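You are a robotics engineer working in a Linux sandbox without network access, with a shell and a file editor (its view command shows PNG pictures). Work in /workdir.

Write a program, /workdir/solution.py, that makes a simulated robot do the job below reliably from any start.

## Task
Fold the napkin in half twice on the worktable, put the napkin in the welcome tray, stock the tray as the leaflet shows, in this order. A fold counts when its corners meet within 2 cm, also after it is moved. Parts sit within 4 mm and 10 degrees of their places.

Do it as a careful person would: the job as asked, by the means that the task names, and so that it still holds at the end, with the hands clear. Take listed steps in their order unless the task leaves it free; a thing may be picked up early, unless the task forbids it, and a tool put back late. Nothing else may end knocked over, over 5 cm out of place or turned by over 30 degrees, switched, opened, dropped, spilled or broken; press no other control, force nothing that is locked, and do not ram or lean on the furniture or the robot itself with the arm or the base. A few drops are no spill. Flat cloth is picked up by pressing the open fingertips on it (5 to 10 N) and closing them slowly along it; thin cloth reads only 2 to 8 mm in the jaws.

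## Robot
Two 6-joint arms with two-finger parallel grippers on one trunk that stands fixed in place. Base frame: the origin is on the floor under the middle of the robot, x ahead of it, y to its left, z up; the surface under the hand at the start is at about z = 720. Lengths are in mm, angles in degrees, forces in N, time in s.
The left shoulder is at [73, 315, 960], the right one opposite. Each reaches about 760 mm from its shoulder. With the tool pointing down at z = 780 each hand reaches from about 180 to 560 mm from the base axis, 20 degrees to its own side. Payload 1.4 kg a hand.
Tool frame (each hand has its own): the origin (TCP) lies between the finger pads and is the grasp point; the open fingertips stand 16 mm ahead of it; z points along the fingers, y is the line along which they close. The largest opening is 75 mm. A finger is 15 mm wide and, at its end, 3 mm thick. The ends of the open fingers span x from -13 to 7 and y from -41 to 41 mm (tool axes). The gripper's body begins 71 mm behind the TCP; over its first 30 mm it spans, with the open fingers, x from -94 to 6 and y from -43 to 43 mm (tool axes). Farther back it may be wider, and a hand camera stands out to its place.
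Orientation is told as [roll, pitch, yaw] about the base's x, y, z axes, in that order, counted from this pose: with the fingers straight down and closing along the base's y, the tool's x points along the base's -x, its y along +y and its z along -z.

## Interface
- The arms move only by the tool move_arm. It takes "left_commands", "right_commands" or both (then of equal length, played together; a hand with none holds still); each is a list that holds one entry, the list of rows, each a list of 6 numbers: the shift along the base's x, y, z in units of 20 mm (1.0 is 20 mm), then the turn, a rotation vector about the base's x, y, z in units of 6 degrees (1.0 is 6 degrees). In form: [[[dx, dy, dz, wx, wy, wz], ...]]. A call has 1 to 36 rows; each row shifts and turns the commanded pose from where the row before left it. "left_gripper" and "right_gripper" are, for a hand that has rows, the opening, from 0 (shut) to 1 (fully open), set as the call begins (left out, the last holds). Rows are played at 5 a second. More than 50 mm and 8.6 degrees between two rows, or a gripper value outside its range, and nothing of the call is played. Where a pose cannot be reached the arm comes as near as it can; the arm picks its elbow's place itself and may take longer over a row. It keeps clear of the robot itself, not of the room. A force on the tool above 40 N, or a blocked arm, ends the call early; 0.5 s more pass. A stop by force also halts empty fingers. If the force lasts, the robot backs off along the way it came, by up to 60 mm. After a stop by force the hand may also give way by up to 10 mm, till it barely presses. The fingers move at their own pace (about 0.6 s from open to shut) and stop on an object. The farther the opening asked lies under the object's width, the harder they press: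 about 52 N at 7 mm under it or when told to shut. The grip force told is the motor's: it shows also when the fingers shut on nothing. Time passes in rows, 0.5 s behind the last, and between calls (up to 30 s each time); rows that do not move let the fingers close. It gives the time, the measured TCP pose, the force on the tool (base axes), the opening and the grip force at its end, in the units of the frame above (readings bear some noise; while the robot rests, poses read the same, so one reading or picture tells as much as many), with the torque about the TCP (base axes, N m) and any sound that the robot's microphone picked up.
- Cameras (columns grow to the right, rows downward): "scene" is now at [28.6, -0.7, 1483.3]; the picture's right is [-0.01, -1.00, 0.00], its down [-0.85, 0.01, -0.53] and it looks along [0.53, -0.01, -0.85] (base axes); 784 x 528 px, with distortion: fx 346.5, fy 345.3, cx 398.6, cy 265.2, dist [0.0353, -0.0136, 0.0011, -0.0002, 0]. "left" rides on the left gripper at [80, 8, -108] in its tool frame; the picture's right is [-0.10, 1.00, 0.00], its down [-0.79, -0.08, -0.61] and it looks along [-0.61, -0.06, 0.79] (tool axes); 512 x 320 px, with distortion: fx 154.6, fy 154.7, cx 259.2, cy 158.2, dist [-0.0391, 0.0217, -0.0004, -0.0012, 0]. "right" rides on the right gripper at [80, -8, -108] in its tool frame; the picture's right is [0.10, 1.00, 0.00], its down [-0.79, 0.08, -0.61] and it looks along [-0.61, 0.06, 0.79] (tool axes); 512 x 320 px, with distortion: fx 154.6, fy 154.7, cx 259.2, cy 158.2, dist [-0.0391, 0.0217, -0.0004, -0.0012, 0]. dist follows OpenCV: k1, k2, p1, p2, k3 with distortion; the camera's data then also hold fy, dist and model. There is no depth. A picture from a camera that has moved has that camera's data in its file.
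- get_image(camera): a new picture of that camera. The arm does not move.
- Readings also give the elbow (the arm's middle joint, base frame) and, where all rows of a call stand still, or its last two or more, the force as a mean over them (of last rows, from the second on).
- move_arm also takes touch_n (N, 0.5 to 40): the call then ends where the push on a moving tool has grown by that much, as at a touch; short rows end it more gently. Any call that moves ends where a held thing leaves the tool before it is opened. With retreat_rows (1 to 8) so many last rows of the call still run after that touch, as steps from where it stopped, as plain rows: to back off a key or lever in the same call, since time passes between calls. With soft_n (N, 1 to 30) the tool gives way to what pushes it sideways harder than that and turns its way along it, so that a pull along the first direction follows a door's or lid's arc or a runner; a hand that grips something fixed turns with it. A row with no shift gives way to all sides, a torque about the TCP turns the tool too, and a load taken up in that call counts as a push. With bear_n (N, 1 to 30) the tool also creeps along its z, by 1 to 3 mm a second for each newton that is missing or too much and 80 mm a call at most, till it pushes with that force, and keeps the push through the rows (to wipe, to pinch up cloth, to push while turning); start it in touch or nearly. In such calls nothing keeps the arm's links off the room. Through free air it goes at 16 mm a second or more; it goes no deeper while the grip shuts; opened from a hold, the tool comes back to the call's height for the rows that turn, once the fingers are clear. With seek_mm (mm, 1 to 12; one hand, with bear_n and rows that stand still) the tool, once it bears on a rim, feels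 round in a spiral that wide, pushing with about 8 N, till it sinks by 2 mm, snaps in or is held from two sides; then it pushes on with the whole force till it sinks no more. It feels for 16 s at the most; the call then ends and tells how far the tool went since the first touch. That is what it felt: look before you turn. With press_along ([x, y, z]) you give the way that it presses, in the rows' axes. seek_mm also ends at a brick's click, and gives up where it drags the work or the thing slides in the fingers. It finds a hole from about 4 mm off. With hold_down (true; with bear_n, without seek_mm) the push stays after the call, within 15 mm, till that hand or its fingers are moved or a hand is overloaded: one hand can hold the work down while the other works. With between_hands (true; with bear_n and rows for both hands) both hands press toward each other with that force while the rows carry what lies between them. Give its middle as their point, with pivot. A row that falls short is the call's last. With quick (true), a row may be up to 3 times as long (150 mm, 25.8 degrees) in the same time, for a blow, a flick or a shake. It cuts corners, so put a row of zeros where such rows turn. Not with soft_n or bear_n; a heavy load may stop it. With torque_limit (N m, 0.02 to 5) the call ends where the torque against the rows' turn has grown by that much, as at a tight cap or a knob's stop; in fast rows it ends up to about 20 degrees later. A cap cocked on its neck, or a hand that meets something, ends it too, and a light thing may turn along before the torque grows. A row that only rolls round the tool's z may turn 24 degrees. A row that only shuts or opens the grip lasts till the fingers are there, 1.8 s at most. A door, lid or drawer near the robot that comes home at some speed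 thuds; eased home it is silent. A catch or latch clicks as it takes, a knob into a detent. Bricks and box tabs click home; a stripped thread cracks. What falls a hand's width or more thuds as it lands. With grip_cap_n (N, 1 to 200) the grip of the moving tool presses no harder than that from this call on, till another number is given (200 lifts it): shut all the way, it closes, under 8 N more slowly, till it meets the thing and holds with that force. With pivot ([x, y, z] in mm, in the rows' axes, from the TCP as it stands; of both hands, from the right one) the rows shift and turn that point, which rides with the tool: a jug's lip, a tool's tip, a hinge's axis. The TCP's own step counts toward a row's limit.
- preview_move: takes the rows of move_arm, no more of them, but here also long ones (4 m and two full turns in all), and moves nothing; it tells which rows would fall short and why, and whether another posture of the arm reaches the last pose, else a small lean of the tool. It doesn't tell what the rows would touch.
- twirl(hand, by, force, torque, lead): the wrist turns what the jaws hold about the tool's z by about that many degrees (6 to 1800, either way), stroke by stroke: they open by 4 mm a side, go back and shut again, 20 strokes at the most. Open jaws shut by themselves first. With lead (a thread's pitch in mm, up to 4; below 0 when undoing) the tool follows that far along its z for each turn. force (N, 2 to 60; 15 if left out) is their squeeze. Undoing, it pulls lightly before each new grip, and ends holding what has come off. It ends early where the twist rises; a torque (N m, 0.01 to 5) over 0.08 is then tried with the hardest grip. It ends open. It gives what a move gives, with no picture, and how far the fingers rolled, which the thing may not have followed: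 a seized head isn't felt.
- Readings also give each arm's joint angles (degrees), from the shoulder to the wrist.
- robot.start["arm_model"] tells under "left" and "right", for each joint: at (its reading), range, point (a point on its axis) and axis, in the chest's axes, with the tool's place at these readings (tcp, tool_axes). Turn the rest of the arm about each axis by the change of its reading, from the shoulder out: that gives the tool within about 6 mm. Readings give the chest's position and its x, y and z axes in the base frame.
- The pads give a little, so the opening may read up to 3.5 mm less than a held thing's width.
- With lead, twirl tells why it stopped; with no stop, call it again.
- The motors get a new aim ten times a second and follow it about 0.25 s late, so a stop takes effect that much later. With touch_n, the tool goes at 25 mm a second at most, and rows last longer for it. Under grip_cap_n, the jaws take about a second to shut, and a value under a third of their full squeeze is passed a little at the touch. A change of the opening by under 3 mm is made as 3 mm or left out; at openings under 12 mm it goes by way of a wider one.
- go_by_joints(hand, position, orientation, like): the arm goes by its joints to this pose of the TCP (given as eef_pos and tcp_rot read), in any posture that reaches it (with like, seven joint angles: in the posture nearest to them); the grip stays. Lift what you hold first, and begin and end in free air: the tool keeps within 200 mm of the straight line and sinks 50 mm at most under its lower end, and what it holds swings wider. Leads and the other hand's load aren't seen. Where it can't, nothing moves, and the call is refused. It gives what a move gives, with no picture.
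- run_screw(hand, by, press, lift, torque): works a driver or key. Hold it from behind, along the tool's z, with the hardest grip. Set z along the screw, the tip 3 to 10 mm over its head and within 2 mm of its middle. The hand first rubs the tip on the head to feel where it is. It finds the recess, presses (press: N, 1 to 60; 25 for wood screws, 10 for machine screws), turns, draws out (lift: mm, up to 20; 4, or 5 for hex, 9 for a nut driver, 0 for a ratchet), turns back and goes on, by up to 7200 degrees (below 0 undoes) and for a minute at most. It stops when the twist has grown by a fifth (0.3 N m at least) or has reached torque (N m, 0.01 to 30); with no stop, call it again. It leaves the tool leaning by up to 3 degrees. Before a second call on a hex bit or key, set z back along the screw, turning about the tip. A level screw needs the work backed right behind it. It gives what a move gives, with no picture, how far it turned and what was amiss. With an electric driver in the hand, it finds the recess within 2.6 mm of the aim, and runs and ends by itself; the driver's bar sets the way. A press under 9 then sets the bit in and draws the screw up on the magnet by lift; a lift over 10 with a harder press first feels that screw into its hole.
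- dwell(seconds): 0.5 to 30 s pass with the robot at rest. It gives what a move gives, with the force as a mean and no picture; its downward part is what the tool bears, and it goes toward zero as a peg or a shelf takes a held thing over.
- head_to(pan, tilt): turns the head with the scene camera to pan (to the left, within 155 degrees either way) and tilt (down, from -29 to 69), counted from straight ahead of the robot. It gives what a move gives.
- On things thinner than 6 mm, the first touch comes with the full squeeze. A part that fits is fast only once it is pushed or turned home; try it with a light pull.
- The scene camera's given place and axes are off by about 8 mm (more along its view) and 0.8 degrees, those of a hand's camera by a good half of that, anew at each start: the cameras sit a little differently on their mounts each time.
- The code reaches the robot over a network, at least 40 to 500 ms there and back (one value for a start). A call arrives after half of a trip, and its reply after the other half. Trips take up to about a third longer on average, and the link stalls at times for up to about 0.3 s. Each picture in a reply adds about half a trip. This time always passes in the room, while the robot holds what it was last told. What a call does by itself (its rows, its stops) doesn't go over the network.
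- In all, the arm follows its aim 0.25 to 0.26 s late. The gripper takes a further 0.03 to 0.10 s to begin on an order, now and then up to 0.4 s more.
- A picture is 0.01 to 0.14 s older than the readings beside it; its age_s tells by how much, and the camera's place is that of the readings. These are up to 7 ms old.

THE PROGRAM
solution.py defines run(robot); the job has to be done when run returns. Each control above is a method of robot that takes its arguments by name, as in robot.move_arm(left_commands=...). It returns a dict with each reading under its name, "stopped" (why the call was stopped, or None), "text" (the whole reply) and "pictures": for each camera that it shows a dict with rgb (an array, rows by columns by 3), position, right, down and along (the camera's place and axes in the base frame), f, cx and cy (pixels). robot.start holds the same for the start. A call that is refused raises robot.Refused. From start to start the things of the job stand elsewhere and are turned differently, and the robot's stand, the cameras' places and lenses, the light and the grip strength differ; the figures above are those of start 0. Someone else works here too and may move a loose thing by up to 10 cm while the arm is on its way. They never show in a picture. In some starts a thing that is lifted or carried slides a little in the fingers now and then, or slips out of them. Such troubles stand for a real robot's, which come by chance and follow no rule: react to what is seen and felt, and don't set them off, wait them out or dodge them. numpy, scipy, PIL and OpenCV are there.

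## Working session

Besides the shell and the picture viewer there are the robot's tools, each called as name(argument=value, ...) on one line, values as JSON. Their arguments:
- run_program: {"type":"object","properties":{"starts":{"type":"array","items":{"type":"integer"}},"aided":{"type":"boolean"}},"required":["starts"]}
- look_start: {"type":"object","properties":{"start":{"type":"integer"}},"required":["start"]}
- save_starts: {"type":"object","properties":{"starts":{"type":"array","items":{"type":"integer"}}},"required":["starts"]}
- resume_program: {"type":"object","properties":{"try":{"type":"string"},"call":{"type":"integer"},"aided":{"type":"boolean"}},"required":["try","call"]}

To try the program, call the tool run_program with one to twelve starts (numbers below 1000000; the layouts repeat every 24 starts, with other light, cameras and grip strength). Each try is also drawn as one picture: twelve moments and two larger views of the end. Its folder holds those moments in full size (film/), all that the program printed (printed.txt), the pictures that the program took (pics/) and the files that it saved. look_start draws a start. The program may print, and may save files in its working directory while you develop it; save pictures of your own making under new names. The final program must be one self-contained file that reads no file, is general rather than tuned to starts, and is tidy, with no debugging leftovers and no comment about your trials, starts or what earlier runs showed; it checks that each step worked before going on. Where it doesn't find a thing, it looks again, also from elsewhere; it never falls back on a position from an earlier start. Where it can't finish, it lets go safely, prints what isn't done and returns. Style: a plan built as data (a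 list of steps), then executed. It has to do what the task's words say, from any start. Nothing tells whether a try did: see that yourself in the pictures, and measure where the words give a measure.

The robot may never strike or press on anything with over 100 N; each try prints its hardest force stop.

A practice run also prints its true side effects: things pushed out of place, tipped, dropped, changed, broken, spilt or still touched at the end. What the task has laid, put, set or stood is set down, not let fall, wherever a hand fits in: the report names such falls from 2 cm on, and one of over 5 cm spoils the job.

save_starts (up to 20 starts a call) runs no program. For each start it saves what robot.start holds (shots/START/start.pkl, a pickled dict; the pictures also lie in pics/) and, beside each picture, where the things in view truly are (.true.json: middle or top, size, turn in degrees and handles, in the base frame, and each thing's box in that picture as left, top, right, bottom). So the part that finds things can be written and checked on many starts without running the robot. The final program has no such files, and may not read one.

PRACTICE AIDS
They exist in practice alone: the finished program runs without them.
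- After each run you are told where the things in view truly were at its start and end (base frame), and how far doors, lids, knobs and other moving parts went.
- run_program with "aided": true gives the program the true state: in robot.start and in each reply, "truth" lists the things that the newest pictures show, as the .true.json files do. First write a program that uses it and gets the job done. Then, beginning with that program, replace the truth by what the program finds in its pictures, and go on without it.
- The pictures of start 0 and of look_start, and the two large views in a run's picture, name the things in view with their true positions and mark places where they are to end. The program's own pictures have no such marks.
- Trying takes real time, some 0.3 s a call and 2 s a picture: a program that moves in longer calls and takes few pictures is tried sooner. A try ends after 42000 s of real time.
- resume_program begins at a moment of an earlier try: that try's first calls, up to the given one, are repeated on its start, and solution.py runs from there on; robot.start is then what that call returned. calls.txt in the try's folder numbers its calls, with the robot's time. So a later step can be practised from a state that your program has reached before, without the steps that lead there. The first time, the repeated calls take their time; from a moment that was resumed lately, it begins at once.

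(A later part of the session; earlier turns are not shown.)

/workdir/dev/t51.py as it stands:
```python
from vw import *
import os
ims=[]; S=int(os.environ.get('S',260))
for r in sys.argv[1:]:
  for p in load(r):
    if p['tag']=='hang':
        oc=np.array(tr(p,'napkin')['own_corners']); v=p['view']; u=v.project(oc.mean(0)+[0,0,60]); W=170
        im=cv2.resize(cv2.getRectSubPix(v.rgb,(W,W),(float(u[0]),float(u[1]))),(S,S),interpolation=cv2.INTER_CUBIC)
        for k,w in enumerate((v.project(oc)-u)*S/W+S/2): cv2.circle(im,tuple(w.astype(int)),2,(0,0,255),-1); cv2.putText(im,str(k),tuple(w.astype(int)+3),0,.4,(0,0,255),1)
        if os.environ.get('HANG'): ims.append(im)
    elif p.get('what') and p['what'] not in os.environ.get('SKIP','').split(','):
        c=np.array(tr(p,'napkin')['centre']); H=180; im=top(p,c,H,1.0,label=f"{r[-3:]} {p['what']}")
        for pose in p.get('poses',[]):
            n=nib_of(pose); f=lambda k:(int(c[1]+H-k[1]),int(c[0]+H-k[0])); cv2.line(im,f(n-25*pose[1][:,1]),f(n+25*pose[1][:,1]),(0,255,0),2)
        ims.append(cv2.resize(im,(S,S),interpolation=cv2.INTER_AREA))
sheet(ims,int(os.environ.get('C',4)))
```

```bash
cd /workdir/dev; cat src/a_geometry.py src/c_arms.py
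```

```text
"""Folds the napkin twice, lays it in the welcome tray and stocks the tray as the leaflet shows.

Lengths are in mm. A pose is a pair (position, rotation matrix). The head camera, levelled on the
table's edges, gives a map of the table top. Hand pictures are matched to that map, which tells
where the soft arms truly are; all work is done in the frame of that map.
"""
import cmath
import copy
import itertools
import math
from dataclasses import dataclass, field, replace

import cv2
import numpy as np
from scipy import ndimage
from scipy.optimize import least_squares, minimize
from scipy.spatial.transform import Rotation

# ---------------------------------------------------------------- geometry

X, Y, Z = np.eye(3)
DOWN = np.diag([-1.0, 1.0, -1.0])
JOINTS = [0, 1, 3, 4, 5, 6]


class Trouble(Exception):
    """A step did not work out."""


def first(candidates, complaint):
    """The first candidate that is not None."""
    for candidate in candidates:
        if candidate is not None:
            return candidate
    raise Trouble(complaint)


def norm(v):
    return math.sqrt(np.vdot(v, v))


def clamp(value, low=-1.0, high=1.0):
    return min(max(value, low), high)


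def unit(v):
    v = np.asarray(v, float)
    return v / max(norm(v), 1e-9)


def flat(v):
    return np.array([v[0], v[1], 0.0])


def at_height(p, z):
    return np.array([p[0], p[1], z], float)


def heading(degrees):
    return np.array([np.cos(np.radians(degrees)), np.sin(np.radians(degrees)), 0.0])


def bearing(v):
    return float(np.degrees(np.arctan2(v[1], v[0])))


def wrap(degrees, period=360.0):
    return (degrees + period / 2) % period - period / 2


def turn(vector):
    return cv2.Rodrigues(np.asarray(vector, float))[0]


def turn_of(R):
    return Rotation.from_matrix(R).as_rotvec()


def angle_between(R, S):
    return float(np.degrees(np.arccos(np.clip((np.trace(R.T @ S) - 1) / 2, -1, 1))))


def tool(yaw, lean=0.0, roll=0.0):
    """Fingers down, the camera behind them as seen along `yaw`, the tips leaning ahead by `lean`."""
    return turn(math.radians(yaw) * Z) @ turn(-math.radians(lean) * Y) @ turn(math.radians(roll) * X) @ DOWN


def blend(a, b, t):
    return a[0] + t * (b[0] - a[0]), turn(t * turn_of(b[1] @ a[1].T)) @ a[1]


def shifted(pose, by):
    return pose[0] + by, pose[1]


class Chain:
    """An arm's kinematics: a swing, three joints in an upright plane, a bend and a roll."""

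    def __init__(self, model, chest):
        P = np.array(model['point'], float)[JOINTS] + chest
        A = np.array([unit(a) for a in np.array(model['axis'], float)[JOINTS]])
        p = np.array(model['tcp'], float) + chest
        R = Rotation.from_matrix(np.array(model['tool_axes']).T).as_matrix()
        for i, a in enumerate(np.radians(model['at'])[JOINTS]):
            back = turn(-a * A[i])
            P[i + 1:] = P[i] + (P[i + 1:] - P[i]) @ back.T
            A[i + 1:] = A[i + 1:] @ back.T
            p, R = P[i] + back @ (p - P[i]), back @ R
        P[1:, 1] = P[0, 1]
        P[5, 2] = P[4, 2]
        self.P, self.A, self.p, self.R = P, np.round(A), p, R
        self.links = [complex(b[2] - a[2], b[0] - a[0]) for a, b in ((P[1], P[2]), (P[2], P[3]), (P[3], P[5]))]
        self.low, self.high = np.radians(np.array(model['range'])[JOINTS]).T
        self.base = flat(P[0])

    def frames(self, q):
        """The tool's pose, and a point and the axis of each joint."""
        R, t = np.eye(3), np.zeros(3)
        P, A = np.zeros((6, 3)), np.zeros((6, 3))
        for i in range(6):
            P[i], A[i] = R @ self.P[i] + t, R @ self.A[i]
            R = R @ turn(q[i] * self.A[i])
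            t = P[i] - R @ self.P[i]
        return R @ self.p + t, R @ self.R, P, A

    def pose(self, q):
        return self.frames(q)[:2]

    def solve(self, pose, margin=2.0):
        """Joint angles for a pose, `margin` degrees inside their ranges (the elbow thrice that); None if there are none."""
        R = pose[1] @ self.R.T
        wrist = pose[0] + R @ (self.P[5] - self.p)
        swing = math.atan2(wrist[1] - self.base[1], wrist[0] - self.base[0])
        M = turn(-swing * Z) @ R
        s = self.A[4][0]
        pitch, bend, roll = math.atan2(s * M[0, 1], s * M[2, 1]), math.acos(clamp(M[1, 1])), math.atan2(s * M[1, 0], -s * M[1, 2])
        upper, fore, hand = self.links
        aim = complex(wrist[2] - self.P[1][2], math.hypot(*(wrist - self.base)[:2]) + self.base[0] - self.P[1][0])
        aim -= hand * cmath.exp(1j * pitch)
        cosine = (abs(aim) ** 2 - abs(upper) ** 2 - abs(fore) ** 2) / (2 * abs(upper * fore))
        elbow = math.acos(clamp(cosine)) - cmath.phase(fore / upper)
        shoulder = cmath.phase(aim / (upper + fore * cmath.exp(1j * elbow)))
        q = np.array([swing * self.A[0][2], shoulder, elbow, math.remainder(pitch - shoulder - elbow, math.tau), bend, roll])
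        room = math.radians(margin)
        inside = (q >= self.low + room).all() and (q <= self.high - room).all() and elbow >= self.low[2] + 3 * room
        return q if inside and abs(cosine) < 1 else None


class View:
    """A picture with its camera."""

    def __init__(self, picture):
        self.rgb = picture['rgb']
        self.p = np.array(picture['position'], float)
        axes = np.array([picture['right'], picture['down'], picture['along']], float)
        self.R = Rotation.from_matrix(axes.T).as_matrix()
        self.K = np.array([[picture['f'], 0, picture['cx']], [0, picture['fy'], picture['cy']], [0, 0, 1.0]])
        self.dist = np.array(picture['dist'], float)

    def placed(self, p, R):
        view = copy.copy(self)
        view.p, view.R = p, R
        return view

    def moved(self, shift, spin=np.zeros(3)):
        return self.placed(self.p + shift, turn(spin) @ self.R)

    def project(self, points):
        c = (np.asarray(points, float) - self.p) @ self.R
        z = np.maximum(c[..., 2], 1e-3)
        x, y = np.clip(c[..., 0] / z, -3, 3), np.clip(c[..., 1] / z, -3, 3)
        k1, k2, p1, p2 = self.dist[:4]
        r2 = np.minimum(x * x + y * y, 4.0)
        g = 1 + k1 * r2 + k2 * r2 * r2
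        u = x * g + 2 * p1 * x * y + p2 * (r2 + 2 * x * x)
        v = y * g + p1 * (r2 + 2 * y * y) + 2 * p2 * x * y
        return np.stack([u * self.K[0, 0] + self.K[0, 2], v * self.K[1, 1] + self.K[1, 2]], -1)

    def rays(self, uv):
        uv = np.asarray(uv, float)
        n = cv2.undistortPointsIter(uv.reshape(-1, 1, 2), self.K, self.dist, None, None, (3, 20, 1e-6)).reshape(-1, 2)
        return (np.c_[n, np.ones(len(n))] @ self.R.T).reshape(uv.shape[:-1] + (3,))

    def on_plane(self, uv, z):
        d = self.rays(uv)
        return self.p + d * ((z - self.p[2]) / d[..., 2:])

    def shows(self, uv, pad=2):
        h, w = self.rgb.shape[:2]
        return (uv[..., 0] > pad) & (uv[..., 0] < w - 1 - pad) & (uv[..., 1] > pad) & (uv[..., 1] < h - 1 - pad)


def sample(image, uv):
    grid = uv.astype(np.float32) if uv.ndim == 3 else uv.astype(np.float32).reshape(1, -1, 2)
    out = cv2.remap(image, grid[..., 0], grid[..., 1], cv2.INTER_LINEAR, borderMode=cv2.BORDER_REPLICATE)
    return out.reshape(uv.shape[:-1] + image.shape[2:])


def blur(image, sigma):
    return cv2.GaussianBlur(np.asarray(image, np.float32), (0, 0), sigma)


def logs(rgb):
    return np.log(rgb.astype(np.float32) + 8)


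def disc(radius):
    return cv2.getStructuringElement(cv2.MORPH_ELLIPSE, (2 * radius + 1, 2 * radius + 1))


def grow(mask, radius):
    return cv2.dilate(mask.astype(np.uint8), disc(radius)) > 0


def shrink(mask, radius):
    return cv2.erode(mask.astype(np.uint8), disc(radius)) > 0
# ---------------------------------------------------------------- the arms

FULL_OPENING = 75.0
TIP = 16.0
SHORT = 'a hand fell short of its way'
# A joint stops this far short of its command, held by friction.
SLACK = np.radians([0.33, 1.12, 0.88, 0.7, 0.56, 0.62])
# In small steps: how far it stops short after turning back, how far it slips on when it does not,
# and the scatter of both.
SLACK_BACK = np.radians([0.24, 1.04, 0.82, 0.62, 0.55, 0.55])
SLIP = np.radians([0.02, 0.03, 0.17, 0.14, 0.08, 0.15])
SCATTER_BACK = np.radians([0.11, 0.33, 0.28, 0.2, 0.14, 0.16])
SCATTER_ON = np.radians([0.11, 0.15, 0.2, 0.2, 0.16, 0.15])
# How far a joint gives way, in radians for a newton millimetre.
GIVE = np.radians([0.72, 0.72, 0.72, 3.0, 3.2, 3.0]) / 1000
# The outlines of the two fingertips in the right hand's picture, in pixels from their apexes,
# and where such an apex is on the tool.
TIP_OUTLINES = [np.array([[-1, 4.3], [-3.2, 4.6], [-6.8, 8.1], [-17.2, 20], [-27.7, 28], [-1.1, 28], [-0.2, 20], [-0.2, 4.6]]),
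                np.array([[1.3, 4.3], [-0.5, 4.6], [-1.8, 8.3], [-3.2, 12.3], [-3.6, 28], [23.3, 28], [15.3, 20], [3.1, 4.6]])]
TIP_APEXES = np.array([[8.4, -38.8, 17.8], [8.4, 38.8, 17.8]])
# Spheres (x, y, z, radius) in the tool's frame: a shut finger, and the rest of the hand with its camera.
FINGER = np.array([[x, r, z, r] for z, back, r in ((14, 2, 2), (7, -8, 2.3), (0, -14, 2.8), (-10, -22, 3.5), (-20, -29, 4.5),
                                                  (-32, -38, 6), (-46, -58, 8), (-60, -80, 11))
                   for x in np.linspace(back, 7 - r, int((7 - back) / (2 * r + 3)) + 2)])
HAND = np.array([[x, y, -87, 17] for x in (-78, -44, -10) for y in (-28, 0, 28)]
                + [[-44, 0, -125, 40], [-66, 0, -166, 42], [-22, 0, -166, 42], [-44, 0, -205, 45]]
                + [[25, 0, -135, 12], [55, 0, -125, 12], [86, 0, -116, 21]])


def find_tip(image, outline, expected):
    """The pixel of a fingertip's apex, dark before a bright ground, and how well it matches."""
    apex = np.array([27 if outline[:, 0].mean() < 0 else 16, 4])
    shape = np.zeros((30 * 8, 44 * 8), np.uint8)
    cv2.fillPoly(shape, [np.round((outline + apex + 0.5) * 8 - 0.5).astype(np.int32)], 255)
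    shape = blur(cv2.resize(shape, (44, 30), interpolation=cv2.INTER_AREA), 0.9)
    u, v = np.round(expected - apex - 14).astype(int)
    score = cv2.matchTemplate(-np.clip(image[v:v + 58, u:u + 72], 70, 160), shape, cv2.TM_CCOEFF_NORMED)
    _, top, _, at = cv2.minMaxLoc(cv2.resize(score, None, fx=10, fy=10, interpolation=cv2.INTER_CUBIC))
    return np.array([u, v]) + apex + (np.array(at) - 4.5) / 10, top


class Arm:
    """One arm: its readings, and what the pictures have taught about where it truly is."""

    def __init__(self, name, start):
        self.name, self.side = name, (1 if name == 'left' else -1)
        self.chain = Chain(start['arm_model'][name], np.array(start['chest position']))
        self.update(start)
        self.lag = np.zeros(6)
        camera = View(start['pictures'][name])
        p, R = self.read
        self.camera = camera.placed(R.T @ (camera.p - p), R.T @ camera.R)
        self.mount = np.zeros(3)
        self.backdrops, self.tips = [], [(None, 0.0)] * 2
        self.fixes = []
        self.weights = None

    def update(self, reply):
        roll, pitch, yaw = reply[self.name + '_tcp_rot']
        self.read = np.array(reply[self.name + '_eef_pos'], float), tool(yaw, -pitch, roll)
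        q = np.radians(reply[self.name + '_joint angles'])[JOINTS]
        exact = self.chain.solve(self.read, -3)
        self.q = exact if exact is not None and np.abs(exact - q).max() < 0.01 else q
        self.opening = reply[self.name + '_opening']
        self.squeeze = reply[self.name + '_finger_force']
        self.force = np.array(reply[self.name + '_contact_force'], float)

    def fit_mount(self, rgb):
        """Shifts the camera on the tool so that the open fingertips are where its pictures show them."""
        self.backdrops.append(rgb[..., 0].astype(np.float32))
        images = self.backdrops[-1], np.percentile(self.backdrops, 85, axis=0).astype(np.float32)
        outlines = TIP_OUTLINES if self.side < 0 else [o * [-1, 1] for o in TIP_OUTLINES[::-1]]
        for i, expected in enumerate(self.camera.project(TIP_APEXES)):
            found = [find_tip(image, outlines[i], expected) for image in images]
            self.tips[i] = max(found + [self.tips[i]], key=lambda tip: tip[1])
        if self.tip_match > 0.8:
            tips = np.array([uv for uv, _ in self.tips])
            self.mount = least_squares(lambda m: np.r_[(self.camera.moved(m).project(TIP_APEXES) - tips).ravel() / 0.3, m / 5],
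                                       np.zeros(3)).x
            self.weights = None

    @property
    def tip_match(self):
        return min(match for _, match in self.tips)

    def _features(self, pose):
        return np.concatenate([pose[0] / 220, pose[1][:, 2] / 0.9, pose[1][:, 0] / 2.0])

    def _plane(self, pose):
        return turn(np.radians(bearing(pose[0] - self.chain.base)) * Z)

    @staticmethod
    def _kernel(a, b):
        d = ((a[:, None] - b[None]) ** 2).sum(-1)
        parts = np.stack([np.ones_like(d), np.exp(-d / 2), np.exp(-d / 0.08)])
        spread = np.array([[6, 7, 0.8]] * 3 + [np.radians([3.5, 1.0, 0.12])] * 3)
        return np.tensordot(spread ** 2, parts, 1)

    def _learn(self):
        """Gaussian-process regression of the true pose's offset from the read one."""
        fixes, offsets, noise = self.fixes[-80:], [], []
        for age, (read, seen, spread) in enumerate(fixes[::-1]):
            R = seen.R @ self.camera.R.T
            lever = -R @ (self.camera.p + self.mount)
            S = self._plane(read).T
            offsets.append(np.r_[S @ (seen.p + lever - read[0]), S @ turn_of(R @ read[1].T)])
            T = np.block([[S, S @ np.cross(np.eye(3), lever).T], [np.zeros((3, 3)), S]])
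            stale = np.r_[[1.0] * 3, np.radians([0.15] * 3)] * min(age, 1)
            noise.append(np.diag(T @ spread @ T.T) * (1 if age else 0.3) + stale ** 2)
        self.places = np.array([self._features(read) for read, _, _ in fixes[::-1]])
        K = self._kernel(self.places, self.places)
        self.weights = np.array([np.linalg.solve(K[k] + np.diag(np.array(noise)[:, k]), np.array(offsets)[:, k])
                                 for k in range(6)])

    def _offset(self, read):
        if not self.fixes:
            return np.zeros(3), np.eye(3)
        if self.weights is None:
            self._learn()
        e = (self._kernel(self._features(read)[None], self.places)[:, 0] * self.weights).sum(1)
        S = self._plane(read)
        return S @ e[:3], turn(S @ e[3:])

    def to_true(self, read):
        shift, spin = self._offset(read)
        return read[0] + shift, spin @ read[1]

    def to_read(self, pose):
        read = pose
        for _ in range(3):
            shift, spin = self._offset(read)
            read = pose[0] - shift, spin.T @ pose[1]
        return read

    @property
    def pose(self):
        return self.to_true(self.read)

    def joints(self, pose, margin=3.0):
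        return self.chain.solve(self.to_read(pose), margin)

    def view_from(self, pose, view):
        return view.placed(pose[0] + pose[1] @ (self.camera.p + self.mount), pose[1] @ self.camera.R)

    def shape(self, q, opening):
        """Spheres that fill the hand and the forearm: their middles and radii."""
        read_p, read_R, P, _ = self.chain.frames(q)
        p, R = self.to_true((read_p, read_R))
        fingers = FINGER + [0, opening / 2, 0, 0]
        hand = np.vstack([fingers, fingers * [1, -1, 1, 1], HAND])
        forearm = P[3] + np.linspace(0, 1, 7)[:, None] * (P[2] - P[3])
        return np.vstack([p + hand[:, :3] @ R.T, forearm]), np.r_[hand[:, 3], [48.0] * 7]

    def along_line(self, *poses):
        """The joints' track for straight moves through the poses."""
        track, a = [self.q], self.pose
        for b in poses:
            n = int(max(norm(b[0] - a[0]) / 20, angle_between(a[1], b[1]) / 6)) + 1
            for t in np.arange(1, n + 1) / n:
                q = self.joints(blend(a, b, t), 4.0 if t < 1 else 1.0)
                if q is not None:
                    track.extend(np.linspace(track[-1], q, int(np.abs(q - track[-1]).max() / 0.2) + 2)[1:])
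            if q is None:
                raise Trouble(f'the {self.name} hand cannot reach {b[0].round()}')
            a = b
        return np.array(track)

    def along_joints(self, *stops):
        """The joints' track for even turns through the given joint angles."""
        track = [self.q]
        for q in stops:
            track.extend(np.linspace(track[-1], q, int(np.abs(q - track[-1]).max() / 0.08) + 2)[1:])
        return np.array(track)

    def effort(self, track, pace):
        """For each point of a track, the rows that it takes to get there."""
        poses = [self.chain.pose(q) for q in track]
        steps = [max(norm(b[0] - a[0]) / pace, angle_between(a[1], b[1]) / min(6.0, 0.3 * pace), 1e-6)
                 for a, b in zip(poses, poses[1:])]
        return np.r_[0, np.cumsum(steps)]

    def commands(self, track, pressing, bear):
        """The joint commands that make the joints follow a track in spite of their friction, with the force `bear` on the way."""
        lead = self.lag if pressing else np.clip(self.lag - self.strain(track[0], bear), -1.35 * SLACK, 1.35 * SLACK)
        held, commands = track[0].copy(), [track[0] + self.lag]
        for q in track[1:]:
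            moving = np.abs(q - held) > np.radians(0.04)
            way = np.sign(q - held)
            lead = np.where(moving & (way * lead < 0.7 * SLACK), way * SLACK, lead)
            held = np.where(moving, q, held)
            commands.append(np.clip(q + lead + self.strain(q, bear), self.chain.low + 0.004, self.chain.high - 0.004))
        return np.array(commands)

    def strain(self, q, force):
        """How far the joint commands must lead for the tool to push with a force."""
        if force is None:
            return 0.0
        at, _, P, A = self.chain.frames(q)
        return GIVE * (np.cross(A, at - P) @ force)

    def fine_command(self, goal, stiffness):
        """The joint command for a last small correction. Only joints that do more good than harm take part."""
        p, R = self.to_read(goal)
        at, Rat, P, A = self.chain.frames(self.q)
        J = np.vstack([np.cross(A, at - P).T, A.T]) * stiffness[:, None]
        e = np.r_[p - at, turn_of(R @ Rat.T)] * stiffness
        choices = []
        for used in itertools.product((False, True), repeat=6):
            K = J * used
            step = np.linalg.solve(K.T @ K + 300 * np.eye(6), K.T @ e)
            onward = step * self.lag > 0.6 * SLACK_BACK * np.abs(step)
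            scatter = K * np.where(onward, SCATTER_ON, SCATTER_BACK)
            choices.append((norm(e - K @ step) ** 2 + 0.7 * (scatter ** 2).sum(), step, onward))
        _, step, onward = min(choices, key=lambda c: c[0])
        way = np.sign(step)
        back = way * (SLACK_BACK + 0.5 * np.clip(way * self.lag + SLACK_BACK, -0.006, 0.002))
        lead = np.where(onward, self.lag - way * np.minimum(SLIP, 0.5 * np.abs(step)), back)
        return self.q + step + np.where(step == 0, self.lag, lead)


def resampled(track, marks, at):
    return np.array([np.interp(at, marks, column) for column in track.T]).T


def rows_between(poses):
    return np.array([np.r_[(b[0] - a[0]) / 20, np.degrees(turn_of(b[1] @ a[1].T)) / 6] for a, b in zip(poses, poses[1:])])


class Body:
    """The robot: moves in true poses, and pictures with their true cameras."""

    def __init__(self, robot):
        self.robot = robot
        self.left, self.right = Arm('left', robot.start), Arm('right', robot.start)
        self.arms = (self.left, self.right)

    def call(self, control, **arguments):
        try:
            reply = getattr(self.robot, control)(**arguments)
        except self.robot.Refused as refusal:
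            raise Trouble(f'{control} was refused: {refusal}')
        if 'left_eef_pos' in reply:
            for arm in self.arms:
                arm.update(reply)
        return reply

    def picture(self, camera):
        return View(self.call('get_image', camera=camera)['pictures'][camera])

    def play(self, tracks, pace=35.0, rest=1, grips=None, push=None, bear=None, pressing=False, loaded=False, **options):
        """Plays joint tracks together, at about `pace` mm a row. Returns why they ended early, if they did.

        The forces in `push` are built up in the rows of `rest`. With `pressing` a push that the hands already exert is kept.
        `loaded` hands may be held back by what they touch.
        """
        efforts = {arm: arm.effort(track, pace) for arm, track in tracks.items()}
        n = int(np.ceil(1.2 * max(e[-1] for e in efforts.values())))
        t = np.linspace(0, 1, n + 1)
        t = np.r_[t - 0.1 * np.sin(2 * np.pi * t) * min(1, 6 / n), np.ones(rest)]
        paths = {arm: resampled(track, efforts[arm], t * efforts[arm][-1]) for arm, track in tracks.items()}
        commands = {arm: arm.commands(path, pressing, bear) for arm, path in paths.items()}
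        if push is not None:
            for arm, c in commands.items():
                c[-rest:] += np.linspace(0, 1, rest + 1)[1:, None] * arm.strain(tracks[arm][-1], push[arm])
        while True:
            rows = {arm: rows_between([arm.chain.pose(q) for q in c]) for arm, c in commands.items()}
            too_long = np.flatnonzero(np.any([(np.linalg.norm(r[:, :3], axis=1) > 2.4) | (np.linalg.norm(r[:, 3:], axis=1) > 1.4)
                                              for r in rows.values()], axis=0))
            if not len(too_long):
                break
            commands = {arm: np.insert(c, too_long + 1, (c[too_long] + c[too_long + 1]) / 2, axis=0) for arm, c in commands.items()}
        count = len(next(iter(rows.values())))
        for part in np.array_split(np.arange(count), (count + 35) // 36):
            arguments = {arm.name + '_commands': [r[part].tolist()] for arm, r in rows.items()}
            arguments.update({arm.name + '_gripper': float(np.clip(g / FULL_OPENING, 0, 1)) for arm, g in (grips or {}).items()})
            reply = self.call('move_arm', **arguments, **options)
            if reply['stopped'] or 'out of reach' in reply['text']:
                for arm in tracks:
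                    arm.lag = np.zeros(6)
                return reply['stopped'] or SHORT
        for arm in tracks:
            arm.lag = commands[arm][-1] - arm.q
            if not pressing and not loaded and bear is None:
                steps = np.diff(paths[arm][max(n - 4, 0):n + 1], axis=0)
                last = steps.sum(0)
                sure = (np.abs(last) > np.radians(1.0)) & (np.abs(steps).sum(0) < 1.01 * np.abs(last))
                give = np.radians(0.3)
                middle, half = np.where(sure, np.sign(last) * SLACK, 0), np.where(sure, give, SLACK + give)
                arm.lag = np.clip(arm.lag, middle - half, middle + half)
        return None

    def follow(self, tracks, **options):
        """Plays joint tracks that have to run to about their end."""
        why = self.play(tracks, **options)
        if why and (why != SHORT or any(norm(arm.chain.pose(track[-1])[0] - arm.read[0]) > 25 for arm, track in tracks.items())):
            raise Trouble(why)

    def move(self, ways, **options):
        """Straight moves through poses, for one arm or both."""
        self.follow({arm: arm.along_line(*poses) for arm, poses in ways.items()}, **options)

    def settle(self, goals, within=1.0, rounds=4, upright=0.5, degrees=1.5):
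        """Small moves until the hands are at their goals. `upright` weighs errors in height."""
        stiffness = np.r_[1, 1, upright, [np.degrees(within / degrees)] * 3]
        for _ in range(rounds):
            errors = {arm: np.r_[goal[0] - arm.pose[0], turn_of(goal[1] @ arm.pose[1].T)] * stiffness
                      for arm, goal in goals.items()}
            commands = {arm: arm.fine_command(goals[arm], stiffness) for arm, e in errors.items()
                        if max(norm(e[:3]), norm(e[3:])) > within}
            arguments = {}
            for arm, command in commands.items():
                path = np.linspace(arm.q + arm.lag, command, 3)
                if np.abs(path[-1] - path[0]).max() > 1e-4:
                    rows = rows_between([arm.chain.pose(q) for q in path[[0, 1, 2, 2]]])
                    arguments[arm.name + '_commands'] = [rows.tolist()]
            if not arguments:
                return
            stopped = self.call('move_arm', **arguments)['stopped']
            for arm, command in commands.items():
                arm.lag = np.zeros(6) if stopped else np.clip(command - arm.q, -2 * SLACK, 2 * SLACK)

    def grip(self, openings, rows=2, **options):
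        arguments = {}
        for arm, opening in openings.items():
            arguments[arm.name + '_commands'] = [[[0.0] * 6] * rows]
            arguments[arm.name + '_gripper'] = float(np.clip(opening / FULL_OPENING, 0, 1))
        return self.call('move_arm', **arguments, **options)

    def look(self, arm, table, covered):
        """A hand's picture with its true camera. Its match with the map teaches the arm where it is."""
        given = self.picture(arm.name)
        R = given.R @ arm.camera.R.T
        read = given.p - R @ arm.camera.p, R
        if arm.opening > FULL_OPENING - 0.5 and len(arm.backdrops) < 16:
            arm.fit_mount(given.rgb)
        guess = arm.view_from(arm.to_true(read), given)
        settled = len(arm.fixes) > 2
        view, fit, spread = table.locate(guess, covered, not arm.fixes)
        if arm.fixes and fit < 0.6 and not settled:
            view, fit, spread = table.locate(guess, covered, True)
        close = norm(view.p - guess.p) < 25 and angle_between(view.R, guess.R) < 3
        self.last_fit = fit, view, guess, spread
        if fit > 0.62 and (close or not settled or fit > 0.8):
            arm.fixes.append((read, view, spread * (0.3 / (1.1 - fit)) ** -2))
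            arm.weights = None
        return arm.view_from(arm.to_true(read), given)
```

```bash
cd /workdir/dev; cat src/b_table.py src/d_room.py src/e_tray.py src/k_hands.py
```

```text
# ---------------------------------------------------------------- the table as a map

TABLE_Z = 720.0
TABLE_SIZE = np.array([800.0, 1230.0])
TABLE_THICK = 25.0
CELL = 2.0


def find_edge(view, middle, out, half, search):
    """Pixels on the straight edge near `middle` at which wood ends towards `out`."""
    along = np.cross(out, Z)
    s, t = np.arange(-search, search + 1.0), np.linspace(-half, half, 90)
    columns = np.arange(len(t))
    uv = view.project(middle + s[:, None, None] * out + t[None, :, None] * along)
    light = blur(logs(view.rgb)[..., :2].mean(-1), 0.6)
    drop = -np.gradient(blur(sample(light, uv), 0.8), axis=0) * view.shows(uv)
    yellow = blur(sample(view.rgb[..., 1].astype(np.float32) - view.rgb[..., 2], uv), 2)
    merit = np.clip(drop, 0, 0.06) * np.clip(np.roll(yellow, 12, axis=0) / 45, 0, 1) ** 2
    lines = np.concatenate([np.clip(np.arange(len(s))[:, None] + np.round(slope * t).astype(int), 0, len(s) - 1)
                            for slope in np.linspace(-0.06, 0.06, 49)])
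    rows = np.clip(lines[merit[lines, columns].sum(1).argmax()] + np.arange(-4, 5)[:, None], 0, len(s) - 1)
    w = np.maximum(drop[rows, columns], 0) ** 3
    good = w.max(0) > 0.012 ** 3
    if good.sum() < 5:
        raise Trouble('an edge of the table is not seen')
    at = (w * s[rows]).sum(0)[good] / w.sum(0)[good]
    return view.project(middle + at[:, None] * out + t[good, None] * along)


def level_on_table(view):
    """The head's view, corrected so that the table has its true shape, and the table's middle."""
    deep, wide = TABLE_SIZE
    under = TABLE_Z - TABLE_THICK
    near = find_edge(view, np.array([280, 0, under]), -X, 480, 120)
    x = np.median(view.on_plane(near, under)[:, 0])
    right = find_edge(view, np.array([x + deep / 2, -wide / 2 - 20, TABLE_Z]), -Y, deep / 2 - 20, 220)
    y = np.median(view.on_plane(right, TABLE_Z)[:, 1])
    left = find_edge(view, np.array([x + deep / 2, y + wide, TABLE_Z]), Y, deep / 2 - 20, 50)
    far = find_edge(view, np.array([x + deep, y + 220, TABLE_Z]), X, 180, 50)
    edges = [(near, under, 0, -deep / 2, 1.0), (right, TABLE_Z, 1, -wide / 2, 1.0),
             (left, TABLE_Z, 1, wide / 2, 1.0), (far, TABLE_Z, 0, deep / 2, 3.0)]

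    def gaps(a):
        v = view.moved(a[:3], np.radians(a[3:6]))
        spin = turn(np.radians(a[8]) * Z)
        return [(((v.on_plane(uv, z) - flat(a[6:8])) @ spin)[:, k] - at) / spread for uv, z, k, at, spread in edges]

    a = np.r_[np.zeros(6), x + deep / 2, y + wide / 2, 0]
    for loss in ('soft_l1', 'cauchy'):
        a = least_squares(lambda a: np.concatenate(gaps(a) + [a[:3] / 8, a[3:6] / 0.7, a[8:] / 0.3]),
                          a, loss=loss, f_scale=1.5).x
    if min((np.abs(g) < 1.5).sum() for g in gaps(a)[:3]) < 45 or abs(a[2]) > 45 or norm(a[3:6]) > 3.5:
        raise Trouble("the table's edges do not fit together")
    return view.moved(a[:3], np.radians(a[3:6])), a[6:8]


def bare_wood(rgb, seen):
    """Where a picture from above shows wood, knots included."""
    L = logs(rgb)
    red, yellow, light = blur(L[..., 0] - L[..., 1], 0.8), blur(L[..., 1] - L[..., 2], 0.8), L[..., 1]
    warm = seen & (yellow > 0.2) & (red > -0.05) & (light > 4.0)
    if warm.sum() < 50:
        return warm
    red0, yellow0 = np.median(red[warm]), np.median(yellow[warm])
    wood = seen & (np.abs(red - red0) < 0.16) & (np.abs(yellow - yellow0) < 0.2) & (light > 3.8)
    _, labels, stats, _ = cv2.connectedComponentsWithStats((~wood).astype(np.uint8))
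    for i in np.flatnonzero(stats[:, 4] < 330):
        left, top, w, h = stats[i, :4]
        box = np.s_[top:top + h, left:left + w]
        spot = labels[box] == i
        r = red[box][spot]
        if i and r.mean() > red0 and r.max() < red0 + 0.6 and yellow[box][spot].min() > 0.1 and seen[box][spot].all():
            wood[box] |= spot
    return shrink(wood, 2)


def grain(light, mask, fine, coarse):
    """The wood's pattern, free of shadows and exposure."""
    m = mask.astype(np.float32)

    def mean(a, sigma):
        return blur(a * m, sigma) / (blur(m, sigma) + 1e-4)

    band = (mean(light, fine) - mean(light, coarse)) * m
    return band / np.sqrt(mean(band * band, 3 * coarse) + 0.012 ** 2)


def brightness(rgb):
    return logs(rgb)[..., 1:].mean(-1)


class TableMap:
    """The table top from straight above."""

    def __init__(self, middle):
        self.low, self.high = middle - TABLE_SIZE / 2, middle + TABLE_SIZE / 2
        x, y = np.meshgrid(*[np.arange(a, b - 1e-6, CELL) for a, b in zip(self.low, self.high)], indexing='ij')
        self.points = np.stack([x, y, np.full(x.shape, TABLE_Z)], -1)
        self.light = np.zeros(x.shape, np.float32)
        self.known = np.zeros(x.shape, bool)

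    def add(self, view, covered):
        """Takes in the bare wood of a head picture where the map has none yet."""
        uv = view.project(self.points)
        rgb = sample(view.rgb.astype(np.float32), uv)
        bare = bare_wood(rgb, view.shows(uv)) & ~covered
        bare[:3] = bare[-3:] = bare[:, :3] = bare[:, -3:] = False
        light, both = brightness(rgb), bare & self.known
        light += blur((self.light - light) * both, 12) / (blur(both, 12) + 1e-4)
        self.light = np.where(self.known, self.light, light)
        self.known |= bare

    def locate(self, view, covered, search):
        """A hand's view moved to where it fits the map, how well it fits and the spread of its pose."""
        reach = min(2.3 * (view.p[2] - TABLE_Z), 420)
        (i, j), n = ((view.p[:2] - self.low) / CELL).astype(int), int(reach / CELL)
        box = np.s_[max(i - n, 0):max(i + n, 0), max(j - n, 0):max(j + n, 0)]
        P, light = self.points[box], self.light[box]
        if min(light.shape) < 20:
            return view, 0.0, None
        usable = self.known[box] & ~covered[box] & (np.linalg.norm(P[..., :2] - view.p[:2], axis=-1) < reach)
        rgb = view.rgb.astype(np.float32)
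        coloured = shrink(np.ptp(cv2.blur(rgb, (3, 3)), axis=-1) > 22, 2).astype(np.float32)

        def from_above(v, image, k=1):
            uv = v.project(P[::k, ::k])
            return sample(image, uv), v.shows(uv) & ((P[::k, ::k] - v.p) @ v.R[:, 2] > 20) & (sample(coloured, uv) > 0.9)

        if search:
            pad, soft, tries = 8, blur(brightness(rgb), 0.8), []
            target = np.pad(grain(cv2.blur(light, (2, 2))[::2, ::2], usable[::2, ::2], 0.8, 4), pad)
            back = -134 * view.R[:, 2]
            for spin in np.radians(list(itertools.product(np.arange(-6, 7, 2), repeat=3))):
                v = view.moved(turn(spin) @ back - back, spin)
                pattern = np.clip(grain(*from_above(v, soft, 2), 0.8, 4), -2, 2)
                _, top, _, at = cv2.minMaxLoc(cv2.matchTemplate(target, pattern, cv2.TM_CCORR))
                tries.append((top, v.moved((flat(at[::-1]) - flat([pad, pad])) * 2 * CELL)))
            view = max(tries, key=lambda t: t[0])[1]
        for fine, coarse, rounds in ((2.5, 10, 5), (1.2, 5, 8)):
            image, seen = from_above(view, rgb)
            wood = bare_wood(image, seen) & usable
            use = shrink(wood, 1)
            if use.sum() < 400:
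                return view, 0.0, None
            a = grain(light, wood, fine, coarse)
            for _ in range(rounds):
                b = grain(brightness(from_above(view, rgb)[0]), wood, fine, coarse)
                gx, gy = (g[use] for g in np.gradient((a + b) / 2, CELL))
                d = (P - view.p)[use]
                n = np.c_[gx, gy, -(gx * d[:, 0] + gy * d[:, 1]) / d[:, 2]]
                J, e = np.c_[n, np.cross(d, n)], (b - a)[use]
                w = 1 / (1 + (blur((b - a) ** 2, 4)[use] / 0.4) ** 2) / (1 + e * e)
                H = (J * w[:, None]).T @ J + np.diag([0.3, 0.3, 0.3, 3e3, 3e3, 3e3])
                step = np.linalg.solve(H, J.T @ (w * e))
                view = view.moved(step[:3], step[3:])
                if norm(step[:3]) < 0.1:
                    break
        fit = (a * b)[use].mean() / np.sqrt((a * a)[use].mean() * (b * b)[use].mean())
        return view, float(fit), 20 * np.linalg.inv(H)
# ---------------------------------------------------------------- solids and clearances


@dataclass
class Solid:
    """A box, or a cylinder along its own z."""
    centre: np.ndarray
    axes: np.ndarray
    half: np.ndarray
    round: bool = False

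    def distance(self, points):
        c = np.abs((points - self.centre) @ self.axes)
        d = np.stack([np.hypot(c[..., 0], c[..., 1]), c[..., 2]], -1) - self.half[1:] if self.round else c - self.half
        return np.linalg.norm(np.maximum(d, 0), axis=-1) + np.minimum(d.max(-1), 0)

    def corners(self):
        return self.centre + (np.array(list(itertools.product((-1, 1), repeat=3))) * self.half) @ self.axes.T


def block(low, high):
    return Solid((np.array(low) + high) / 2, np.eye(3), (np.array(high) - low) / 2)


def furniture(table):
    """The robot's platform and the cabinets beside the table."""
    (near, right), (_, left) = table.low, table.high
    return [block([-300, -430, 600], [186, 430, 872]),
            block([near + 280, left, 600], [1500, 1500, 865]), block([near + 280, -1500, 600], [1500, right, 865])]


def clearance(spheres, solids):
    middles, radii = spheres
    return min([(solid.distance(middles) - radii).min() for solid in solids], default=1e3)


def gap_between(a, b):
    return (np.linalg.norm(a[0][:, None] - b[0][None], axis=-1) - a[1][:, None] - b[1][None]).min()


def hidden(view, table, solids):
    """The cells of the map that solids hide from a camera."""
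    mask = np.zeros(table.known.shape, np.uint8)
    for solid in solids:
        d = solid.corners() - view.p
        cells = ((view.p + d * (TABLE_Z - view.p[2]) / d[:, 2:])[:, :2] - table.low) / CELL
        cv2.fillConvexPoly(mask, cv2.convexHull(np.round(cells[:, ::-1]).astype(np.int32)), 1)
    return mask > 0
# ---------------------------------------------------------------- the tray

TRAY_HALF = np.array([114.0, 178.0])
RIM = 8.0
RIM_Z = 748.0
BED_Z = 726.0
BED_LONG = 214.0


@dataclass
class Tray:
    """The welcome tray. In its own axes x runs along the rack's rows and y points to the rack."""
    centre: np.ndarray
    yaw: float

    @property
    def axes(self):
        return turn(np.radians(self.yaw) * Z)

    def at(self, x, y, z):
        return at_height(self.centre + self.axes @ [x, y, 0], z)

    @property
    def bed(self):
        return self.at(0, RIM + BED_LONG / 2 - TRAY_HALF[1], BED_Z)

    def solids(self):
        w, h = TRAY_HALF
        boxes = [(-w, RIM - w, -h, h), (w - RIM, w, -h, h), (-w, w, -h, RIM - h), (-w, w, RIM + BED_LONG - h, h)]
        return [Solid(self.at((a + b) / 2, (c + d) / 2, (TABLE_Z + RIM_Z) / 2), self.axes, np.array([b - a, d - c, RIM_Z - TABLE_Z]) / 2)
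                for a, b, c, d in boxes]
# ---------------------------------------------------------------- moving about

# The point of the shut fingers that touches the table.
NIB = np.array([5.0, 0.0, 13.0])
TRAVEL_Z = 880.0
ARM_GAP = 36.0


def nib_of(pose):
    return pose[0] + pose[1] @ NIB


def by_nib(point, R):
    return point - R @ NIB, R


class Worker:
    """The robot at its table: pictures, and ways through the room."""

    def __init__(self, robot):
        self.body = Body(robot)
        self.left, self.right = self.arms = self.body.arms
        self.head = self.table = self.covered = None

    def solids(self):
        return furniture(self.table) + self.things() if self.table else []

    def other(self, arm):
        return self.right if arm is self.left else self.left

    def leaned(self, arm, point, R, margin=7.0, least=-30, room=-1e3):
        """The pose with the nib at a point, leaned outward from `R` as little as reach and room allow."""
        axis = np.cross(unit(flat(point) - arm.chain.base), Z)
        for lean in sorted(range(least, 90, 5), key=abs):
            pose = by_nib(point, turn(np.radians(lean) * axis) @ R)
            q = arm.joints(pose, margin=margin)
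            if q is not None and (room < 0 or clearance(arm.shape(q, 30), self.solids()) > room):
                return pose
        raise Trouble(f'the {arm.name} hand cannot reach {point.round()}')

    @staticmethod
    def gap(poses, opening):
        """How far hands at these poses are from each other."""
        shapes = [arm.shape(arm.joints(pose, margin=1), opening) for arm, pose in poses.items()]
        return gap_between(*shapes) if len(shapes) > 1 else np.inf

    def raised(self, arm, pose, by):
        try:
            return self.leaned(arm, nib_of(pose) + by * Z, pose[1], 5.0, room=10.0)
        except Trouble:
            return self.leaned(arm, nib_of(pose) + by * Z, pose[1], 3.0)

    def tracks_apart(self, tracks):
        """Whether the arms keep clear of each other when they follow these tracks together."""
        shapes = []
        for arm in self.arms:
            track = tracks.get(arm, np.array([arm.q, arm.q]))
            marks = arm.effort(track, 40)
            shapes.append([arm.shape(q, arm.opening) for q in resampled(track, marks, np.linspace(0, marks[-1], 16))])
        gaps = [gap_between(*two) for two in zip(*shapes)]
        return min(gaps) > min(ARM_GAP + 12, gaps[0], gaps[-1]) - 4

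    def way_over(self, arm, goal, aside):
        """A joint track to a pose, over everything that stands on the table, that comes in from `aside` mm to the arm's side."""
        ends = [arm.pose, goal] + [self.leaned(arm, nib_of(goal) + aside * arm.side * Y, goal[1], 3.0)] * (aside > 0)
        for extra in (0, 40, 80, 130, 180):
            start, end, *beside = [self.raised(arm, pose, max(TRAVEL_Z + extra - nib_of(pose)[2], 0)) for pose in ends]
            over = arm.along_joints(*[arm.joints(pose, margin=1) for pose in (start, *beside, end)])
            if min(clearance(arm.shape(q, FULL_OPENING), self.solids()) for q in over[min(2, len(over) - 1)::2]) > 12:
                break
        down = [arm.joints(blend(end, goal, t), margin=1) for t in (0.5, 1)]
        return arm.along_joints(*over[1:], *[q for q in down if q is not None])

    def part_hands(self):
        """Moves the hands apart, one at a time, where they block each other."""
        for arm, attempt in itertools.product(self.arms, range(3)):
            other, moves = self.other(arm), []
            for way in map(unit, itertools.product((-1, 0, 1), (0, arm.side), (0, 1))):
                pose = shifted(arm.pose, 35 * way)
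                q = arm.joints(pose)
                if q is not None and way.any() and clearance(arm.shape(q, arm.opening), self.solids()) > 3:
                    moves.append((gap_between(arm.shape(q, arm.opening), other.shape(other.q, other.opening)), q))
            for _, q in sorted(moves, key=lambda move: -move[0])[:5]:
                if not self.body.play({arm: arm.along_joints(q)}, pace=15):
                    break

    def travel(self, goals, grips=None):
        try:
            self.go_over(goals, grips)
        except Trouble:
            self.part_hands()
            self.go_over(goals, grips)

    def go_over(self, goals, grips):
        """Takes hands to poses by their joints."""
        low = [arm for arm in goals if nib_of(arm.pose)[2] < TRAVEL_Z - 15]
        if low:
            self.body.move({arm: [self.raised(arm, arm.pose, TRAVEL_Z - nib_of(arm.pose)[2])] for arm in low}, rest=0)
        for aside in (0, 80, 160):
            tracks = {arm: self.way_over(arm, goal, aside) for arm, goal in goals.items()}
            if self.tracks_apart(tracks):
                return self.body.follow(tracks, pace=40, grips=grips)
            for a, b in itertools.permutations(goals, 2):
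                if self.tracks_apart({a: tracks[a]}) and self.tracks_apart({a: tracks[a][[-1, -1]], b: tracks[b]}):
                    for arm in (a, b):
                        self.body.follow({arm: tracks[arm]}, pace=40, grips=grips and {arm: grips[arm]})
                    return None
        self.body.move({arm: [self.leaned(arm, nib_of(arm.pose) + 120 * arm.side * Y, arm.pose[1], 3.0)] for arm in goals})
        self.body.follow({arm: self.way_over(arm, goal, 160) for arm, goal in goals.items()}, pace=40, grips=grips)

    def park(self, *arms):
        """Takes hands out of the head's view of the table."""
        goals = {arm: (np.array([150, arm.side * 555, 1000.0]), tool(arm.side * 70, 10)) for arm in arms or self.arms}
        goals = {arm: goal for arm, goal in goals.items() if norm(goal[0] - arm.pose[0]) > 40}
        if goals:
            self.travel(goals)

    def overview(self):
        return self.body.picture('scene').placed(self.head.p, self.head.R)

    def look(self, arm):
        return self.body.look(arm, self.table, self.covered)
```

```bash
cd /workdir/dev; cat src/g_cloth.py; HANG=1 S=240 C=6 SKIP=spread python t51.py 060_start480 060_start514 060_start554 060_start532 060_start546 060_start525 2>&1 | tail -3
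```

```text
# ---------------------------------------------------------------- seeing the napkin

NAPKIN = 288.0
CHECK = 27.0


@dataclass
class Bend:
    """A convex bend of an outline: its point, the ways along the outline from it, and its angle."""
    point: np.ndarray
    ahead: np.ndarray
    behind: np.ndarray
    angle: float
    index: int

    @property
    def inward(self):
        return heading(bearing(self.ahead) + self.angle / 2)

    @property
    def hold(self):
        """Where to pinch it, and the hand's yaw."""
        inset = np.clip(19 / np.tan(np.radians(self.angle / 2)), 15, 38)
        return self.point + inset * self.inward, bearing(self.inward)


@dataclass
class Cloth:
    """The napkin's outline on the table, counter-clockwise, a point every two millimetres.

    `weave` holds, for each point, four times the direction of the checks beside it as a complex number.
    """
    outline: np.ndarray
    weave: np.ndarray
    mask: np.ndarray
    points: np.ndarray = None
    redness: np.ndarray = None

    def phase(self, point, across):
        """How far a point lies beyond the middle of the nearest red stripe, counted along `across`."""
        d = self.points - point
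        weights = np.exp(-(d @ across / 20) ** 2 / 2 - (d @ np.cross(Z, across) / 25) ** 2 / 2)
        return -np.angle((weights * self.redness) @ np.exp(2j * np.pi * (d @ across) / CHECK)) * CHECK / (2 * np.pi)

    def on_border(self, points, across):
        """The points moved along `across` onto the nearest border between a red and a white stripe."""
        phases = np.array([self.phase(point, across) for point in points])
        border = np.sign(np.sin(2 * np.pi * phases / CHECK).sum()) * CHECK / 4
        return [point + wrap(border - phase, CHECK) * across for point, phase in zip(points, phases)]

    @property
    def area(self):
        return cv2.contourArea(self.outline[:, :2].astype(np.float32))

    @property
    def middle(self):
        m = cv2.moments(self.outline[:, :2].astype(np.float32))
        return np.array([m['m10'] / m['m00'], m['m01'] / m['m00'], TABLE_Z])

    def corners(self):
        """The corners of the four straight sides that fit the outline best: near right, far right, far left, near left."""
        box = cv2.boxPoints(cv2.minAreaRect(self.outline[:, :2].astype(np.float32))).astype(float)
        box = np.c_[box, np.full(4, TABLE_Z)]
        box = box[np.argsort([bearing(p - box.mean(0)) for p in box])]
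        sides = []
        for a, b in zip(box, np.roll(box, -1, axis=0)):
            u = unit(b - a)
            n = np.cross(Z, u)
            s, d = (self.outline - a) @ u, (self.outline - a) @ n
            near = (np.abs(s / norm(b - a) - 0.5) < 0.42) & (d < 0.4 * np.abs((box - a) @ n).max())
            slope, offset = np.polyfit(s[near], d[near], 1) if near.sum() > 5 else (0, 0)
            sides.append((a + offset * n, u + slope * n))
        return np.array([p + u * np.linalg.lstsq(np.c_[u, -v], q - p, rcond=None)[0][0]
                         for (p, u), (q, v) in zip(sides[-1:] + sides[:-1], sides)])

    def sides(self):
        """The lengths of the right, far, left and near side."""
        corners = self.corners()
        return np.linalg.norm(np.roll(corners, -1, axis=0) - corners, axis=1)

    def bluntness(self):
        """How far the outline stays from each corner."""
        return np.linalg.norm(self.corners()[:, None] - self.outline, axis=-1).min(1)

    def bends(self):
        n = 14
        ahead, behind = (np.roll(self.outline, k, axis=0) - self.outline for k in (-n, n))
        angles = np.degrees(np.arctan2(np.cross(ahead, behind)[:, 2], (ahead * behind).sum(1))) % 360
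        bends = []
        for i in np.flatnonzero((angles == ndimage.minimum_filter1d(angles, 2 * n + 1, mode='wrap')) & (angles < 165)):
            sides = [self.outline.take(i + way * np.arange(4, 24), axis=0, mode='wrap') for way in (1, -1)]
            u, v = (unit(side[10:].mean(0) - side[:10].mean(0)) for side in sides)
            along = np.linalg.lstsq(np.c_[u, -v], sides[1].mean(0) - sides[0].mean(0), rcond=None)[0][0]
            tip = sides[0].mean(0) + along * u - self.outline[i]
            bends.append(Bend(self.outline[i] + unit(tip) * min(norm(tip), 6), u, v, (bearing(v) - bearing(u)) % 360, i))
        return [bend for bend in bends if bend.angle < 165]

    def alignment(self, indices, way):
        """How well the checks beside these points of the outline follow a direction, from -1 to 1."""
        return (self.weave.take(indices, mode='wrap') * np.exp(-4j * np.radians(bearing(way)))).real.mean()

    def squareness(self, bend):
        """How much a bend looks like one of the napkin's own corners, from 0 to 1."""
        steps = np.arange(4, 24)
        aligned = min(self.alignment(bend.index + steps, bend.ahead), self.alignment(bend.index - steps, bend.behind))
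        return np.clip(aligned / 0.6, 0, 1) * np.clip((35 - abs(bend.angle - 88)) / 20, 0, 1)

    def hems(self):
        """Stretches of the outline between two bends as (merit, start, end). Long, straight ones along the checks are best."""
        found = []
        for a, b in itertools.permutations(self.bends(), 2):
            chord = b.point - a.point
            part = np.arange(a.index, a.index + (b.index - a.index) % len(self.outline)) % len(self.outline)
            if 110 < norm(chord) < 1.25 * NAPKIN and 2 * len(part) < 1.5 * norm(chord):
                off = np.abs((self.outline[part] - a.point) @ np.cross(Z, unit(chord)))
                merit = norm(chord) * (0.3 + 0.7 * self.alignment(part, chord)) - 2.5 * off.mean()
                merit += sum(50 * self.squareness(bend) - 0.4 * max(bend.angle - 100, 0) for bend in (a, b))
                found.append((merit - 3 * max(norm(chord) - NAPKIN - 14, 0), a, b))
        return sorted(found, key=lambda hem: -hem[0])

    def far_sides(self):
        """For a heap: pairs of bends, far enough apart for two hands, as (merit, right, left). The farthest are best."""
        return [(2 * (a.point[0] + b.point[0]), a, b) for a, b in itertools.permutations(self.bends(), 2)
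                if b.point[1] - a.point[1] > 105]


def find_cloth(view, table, ignored, height=TABLE_Z + 3):
    """The largest patch of red and white checks on the table, outside the `ignored` cells."""
    points = table.points + (height - TABLE_Z) * Z
    uv = view.project(points)
    L = logs(sample(view.rgb.astype(np.float32), uv))
    red, yellow = blur(L[..., 0] - L[..., 1], 0.5), blur(L[..., 1] - L[..., 2], 0.6)
    wood = table.known & view.shows(uv)
    paler = np.median(yellow[wood]) - yellow
    pale = (paler > 0.165) & (L.max(-1) > 3.7) & view.shows(uv) & ~ignored
    checks = shrink(pale & (red > np.median(red[wood]) + 0.3), 1)
    count, labels, stats, _ = cv2.connectedComponentsWithStats(shrink(grow(pale & grow(checks, 15), 1), 2).astype(np.uint8))
    if count < 2 or stats[1:, 4].max() * CELL ** 2 < 6000:
        raise Trouble('the napkin is not seen')
    mask = ndimage.binary_fill_holes(grow(labels == 1 + stats[1:, 4].argmax(), 2) & pale)
    fine = cv2.resize(blur(mask, 0.8), None, fx=2, fy=2) > 0.5
    contour = max(cv2.findContours(fine.astype(np.uint8), cv2.RETR_EXTERNAL, cv2.CHAIN_APPROX_NONE)[0], key=len)[:, 0]
    line = table.low + (contour[:, ::-1] - 0.5) * CELL / 2
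    line = ndimage.gaussian_filter1d(line, 1.5, axis=0, mode='wrap')
    if cv2.contourArea(line.astype(np.float32), True) < 0:
        line = line[::-1]
    marks = np.r_[0, np.cumsum(np.linalg.norm(np.diff(line, axis=0), axis=1))]
    line = resampled(line, marks, np.arange(0, marks[-1], 2))
    cells = tuple(np.clip((line - table.low) / CELL, 0, np.array(mask.shape) - 1).astype(int).T)
    inner = shrink(mask, 1)
    pattern = (red - blur(red * inner, 5) / (blur(inner, 5) + 1e-4)) * inner
    ways, power = np.arange(0, 180, 15), []
    for way in ways:
        phase = points @ heading(way) * 2 * np.pi / CHECK
        power.append(blur(blur(pattern * np.cos(phase), 6) ** 2 + blur(pattern * np.sin(phase), 6) ** 2, 4)[cells])
    weave = np.exp(4j * np.radians(ways)) @ power / (np.sum(power, axis=0) + 1e-9)
    weave /= np.abs(weave) + 0.15
    return Cloth(np.c_[line, np.full(len(line), TABLE_Z)], weave, mask, table.points[inner], pattern[inner])
```

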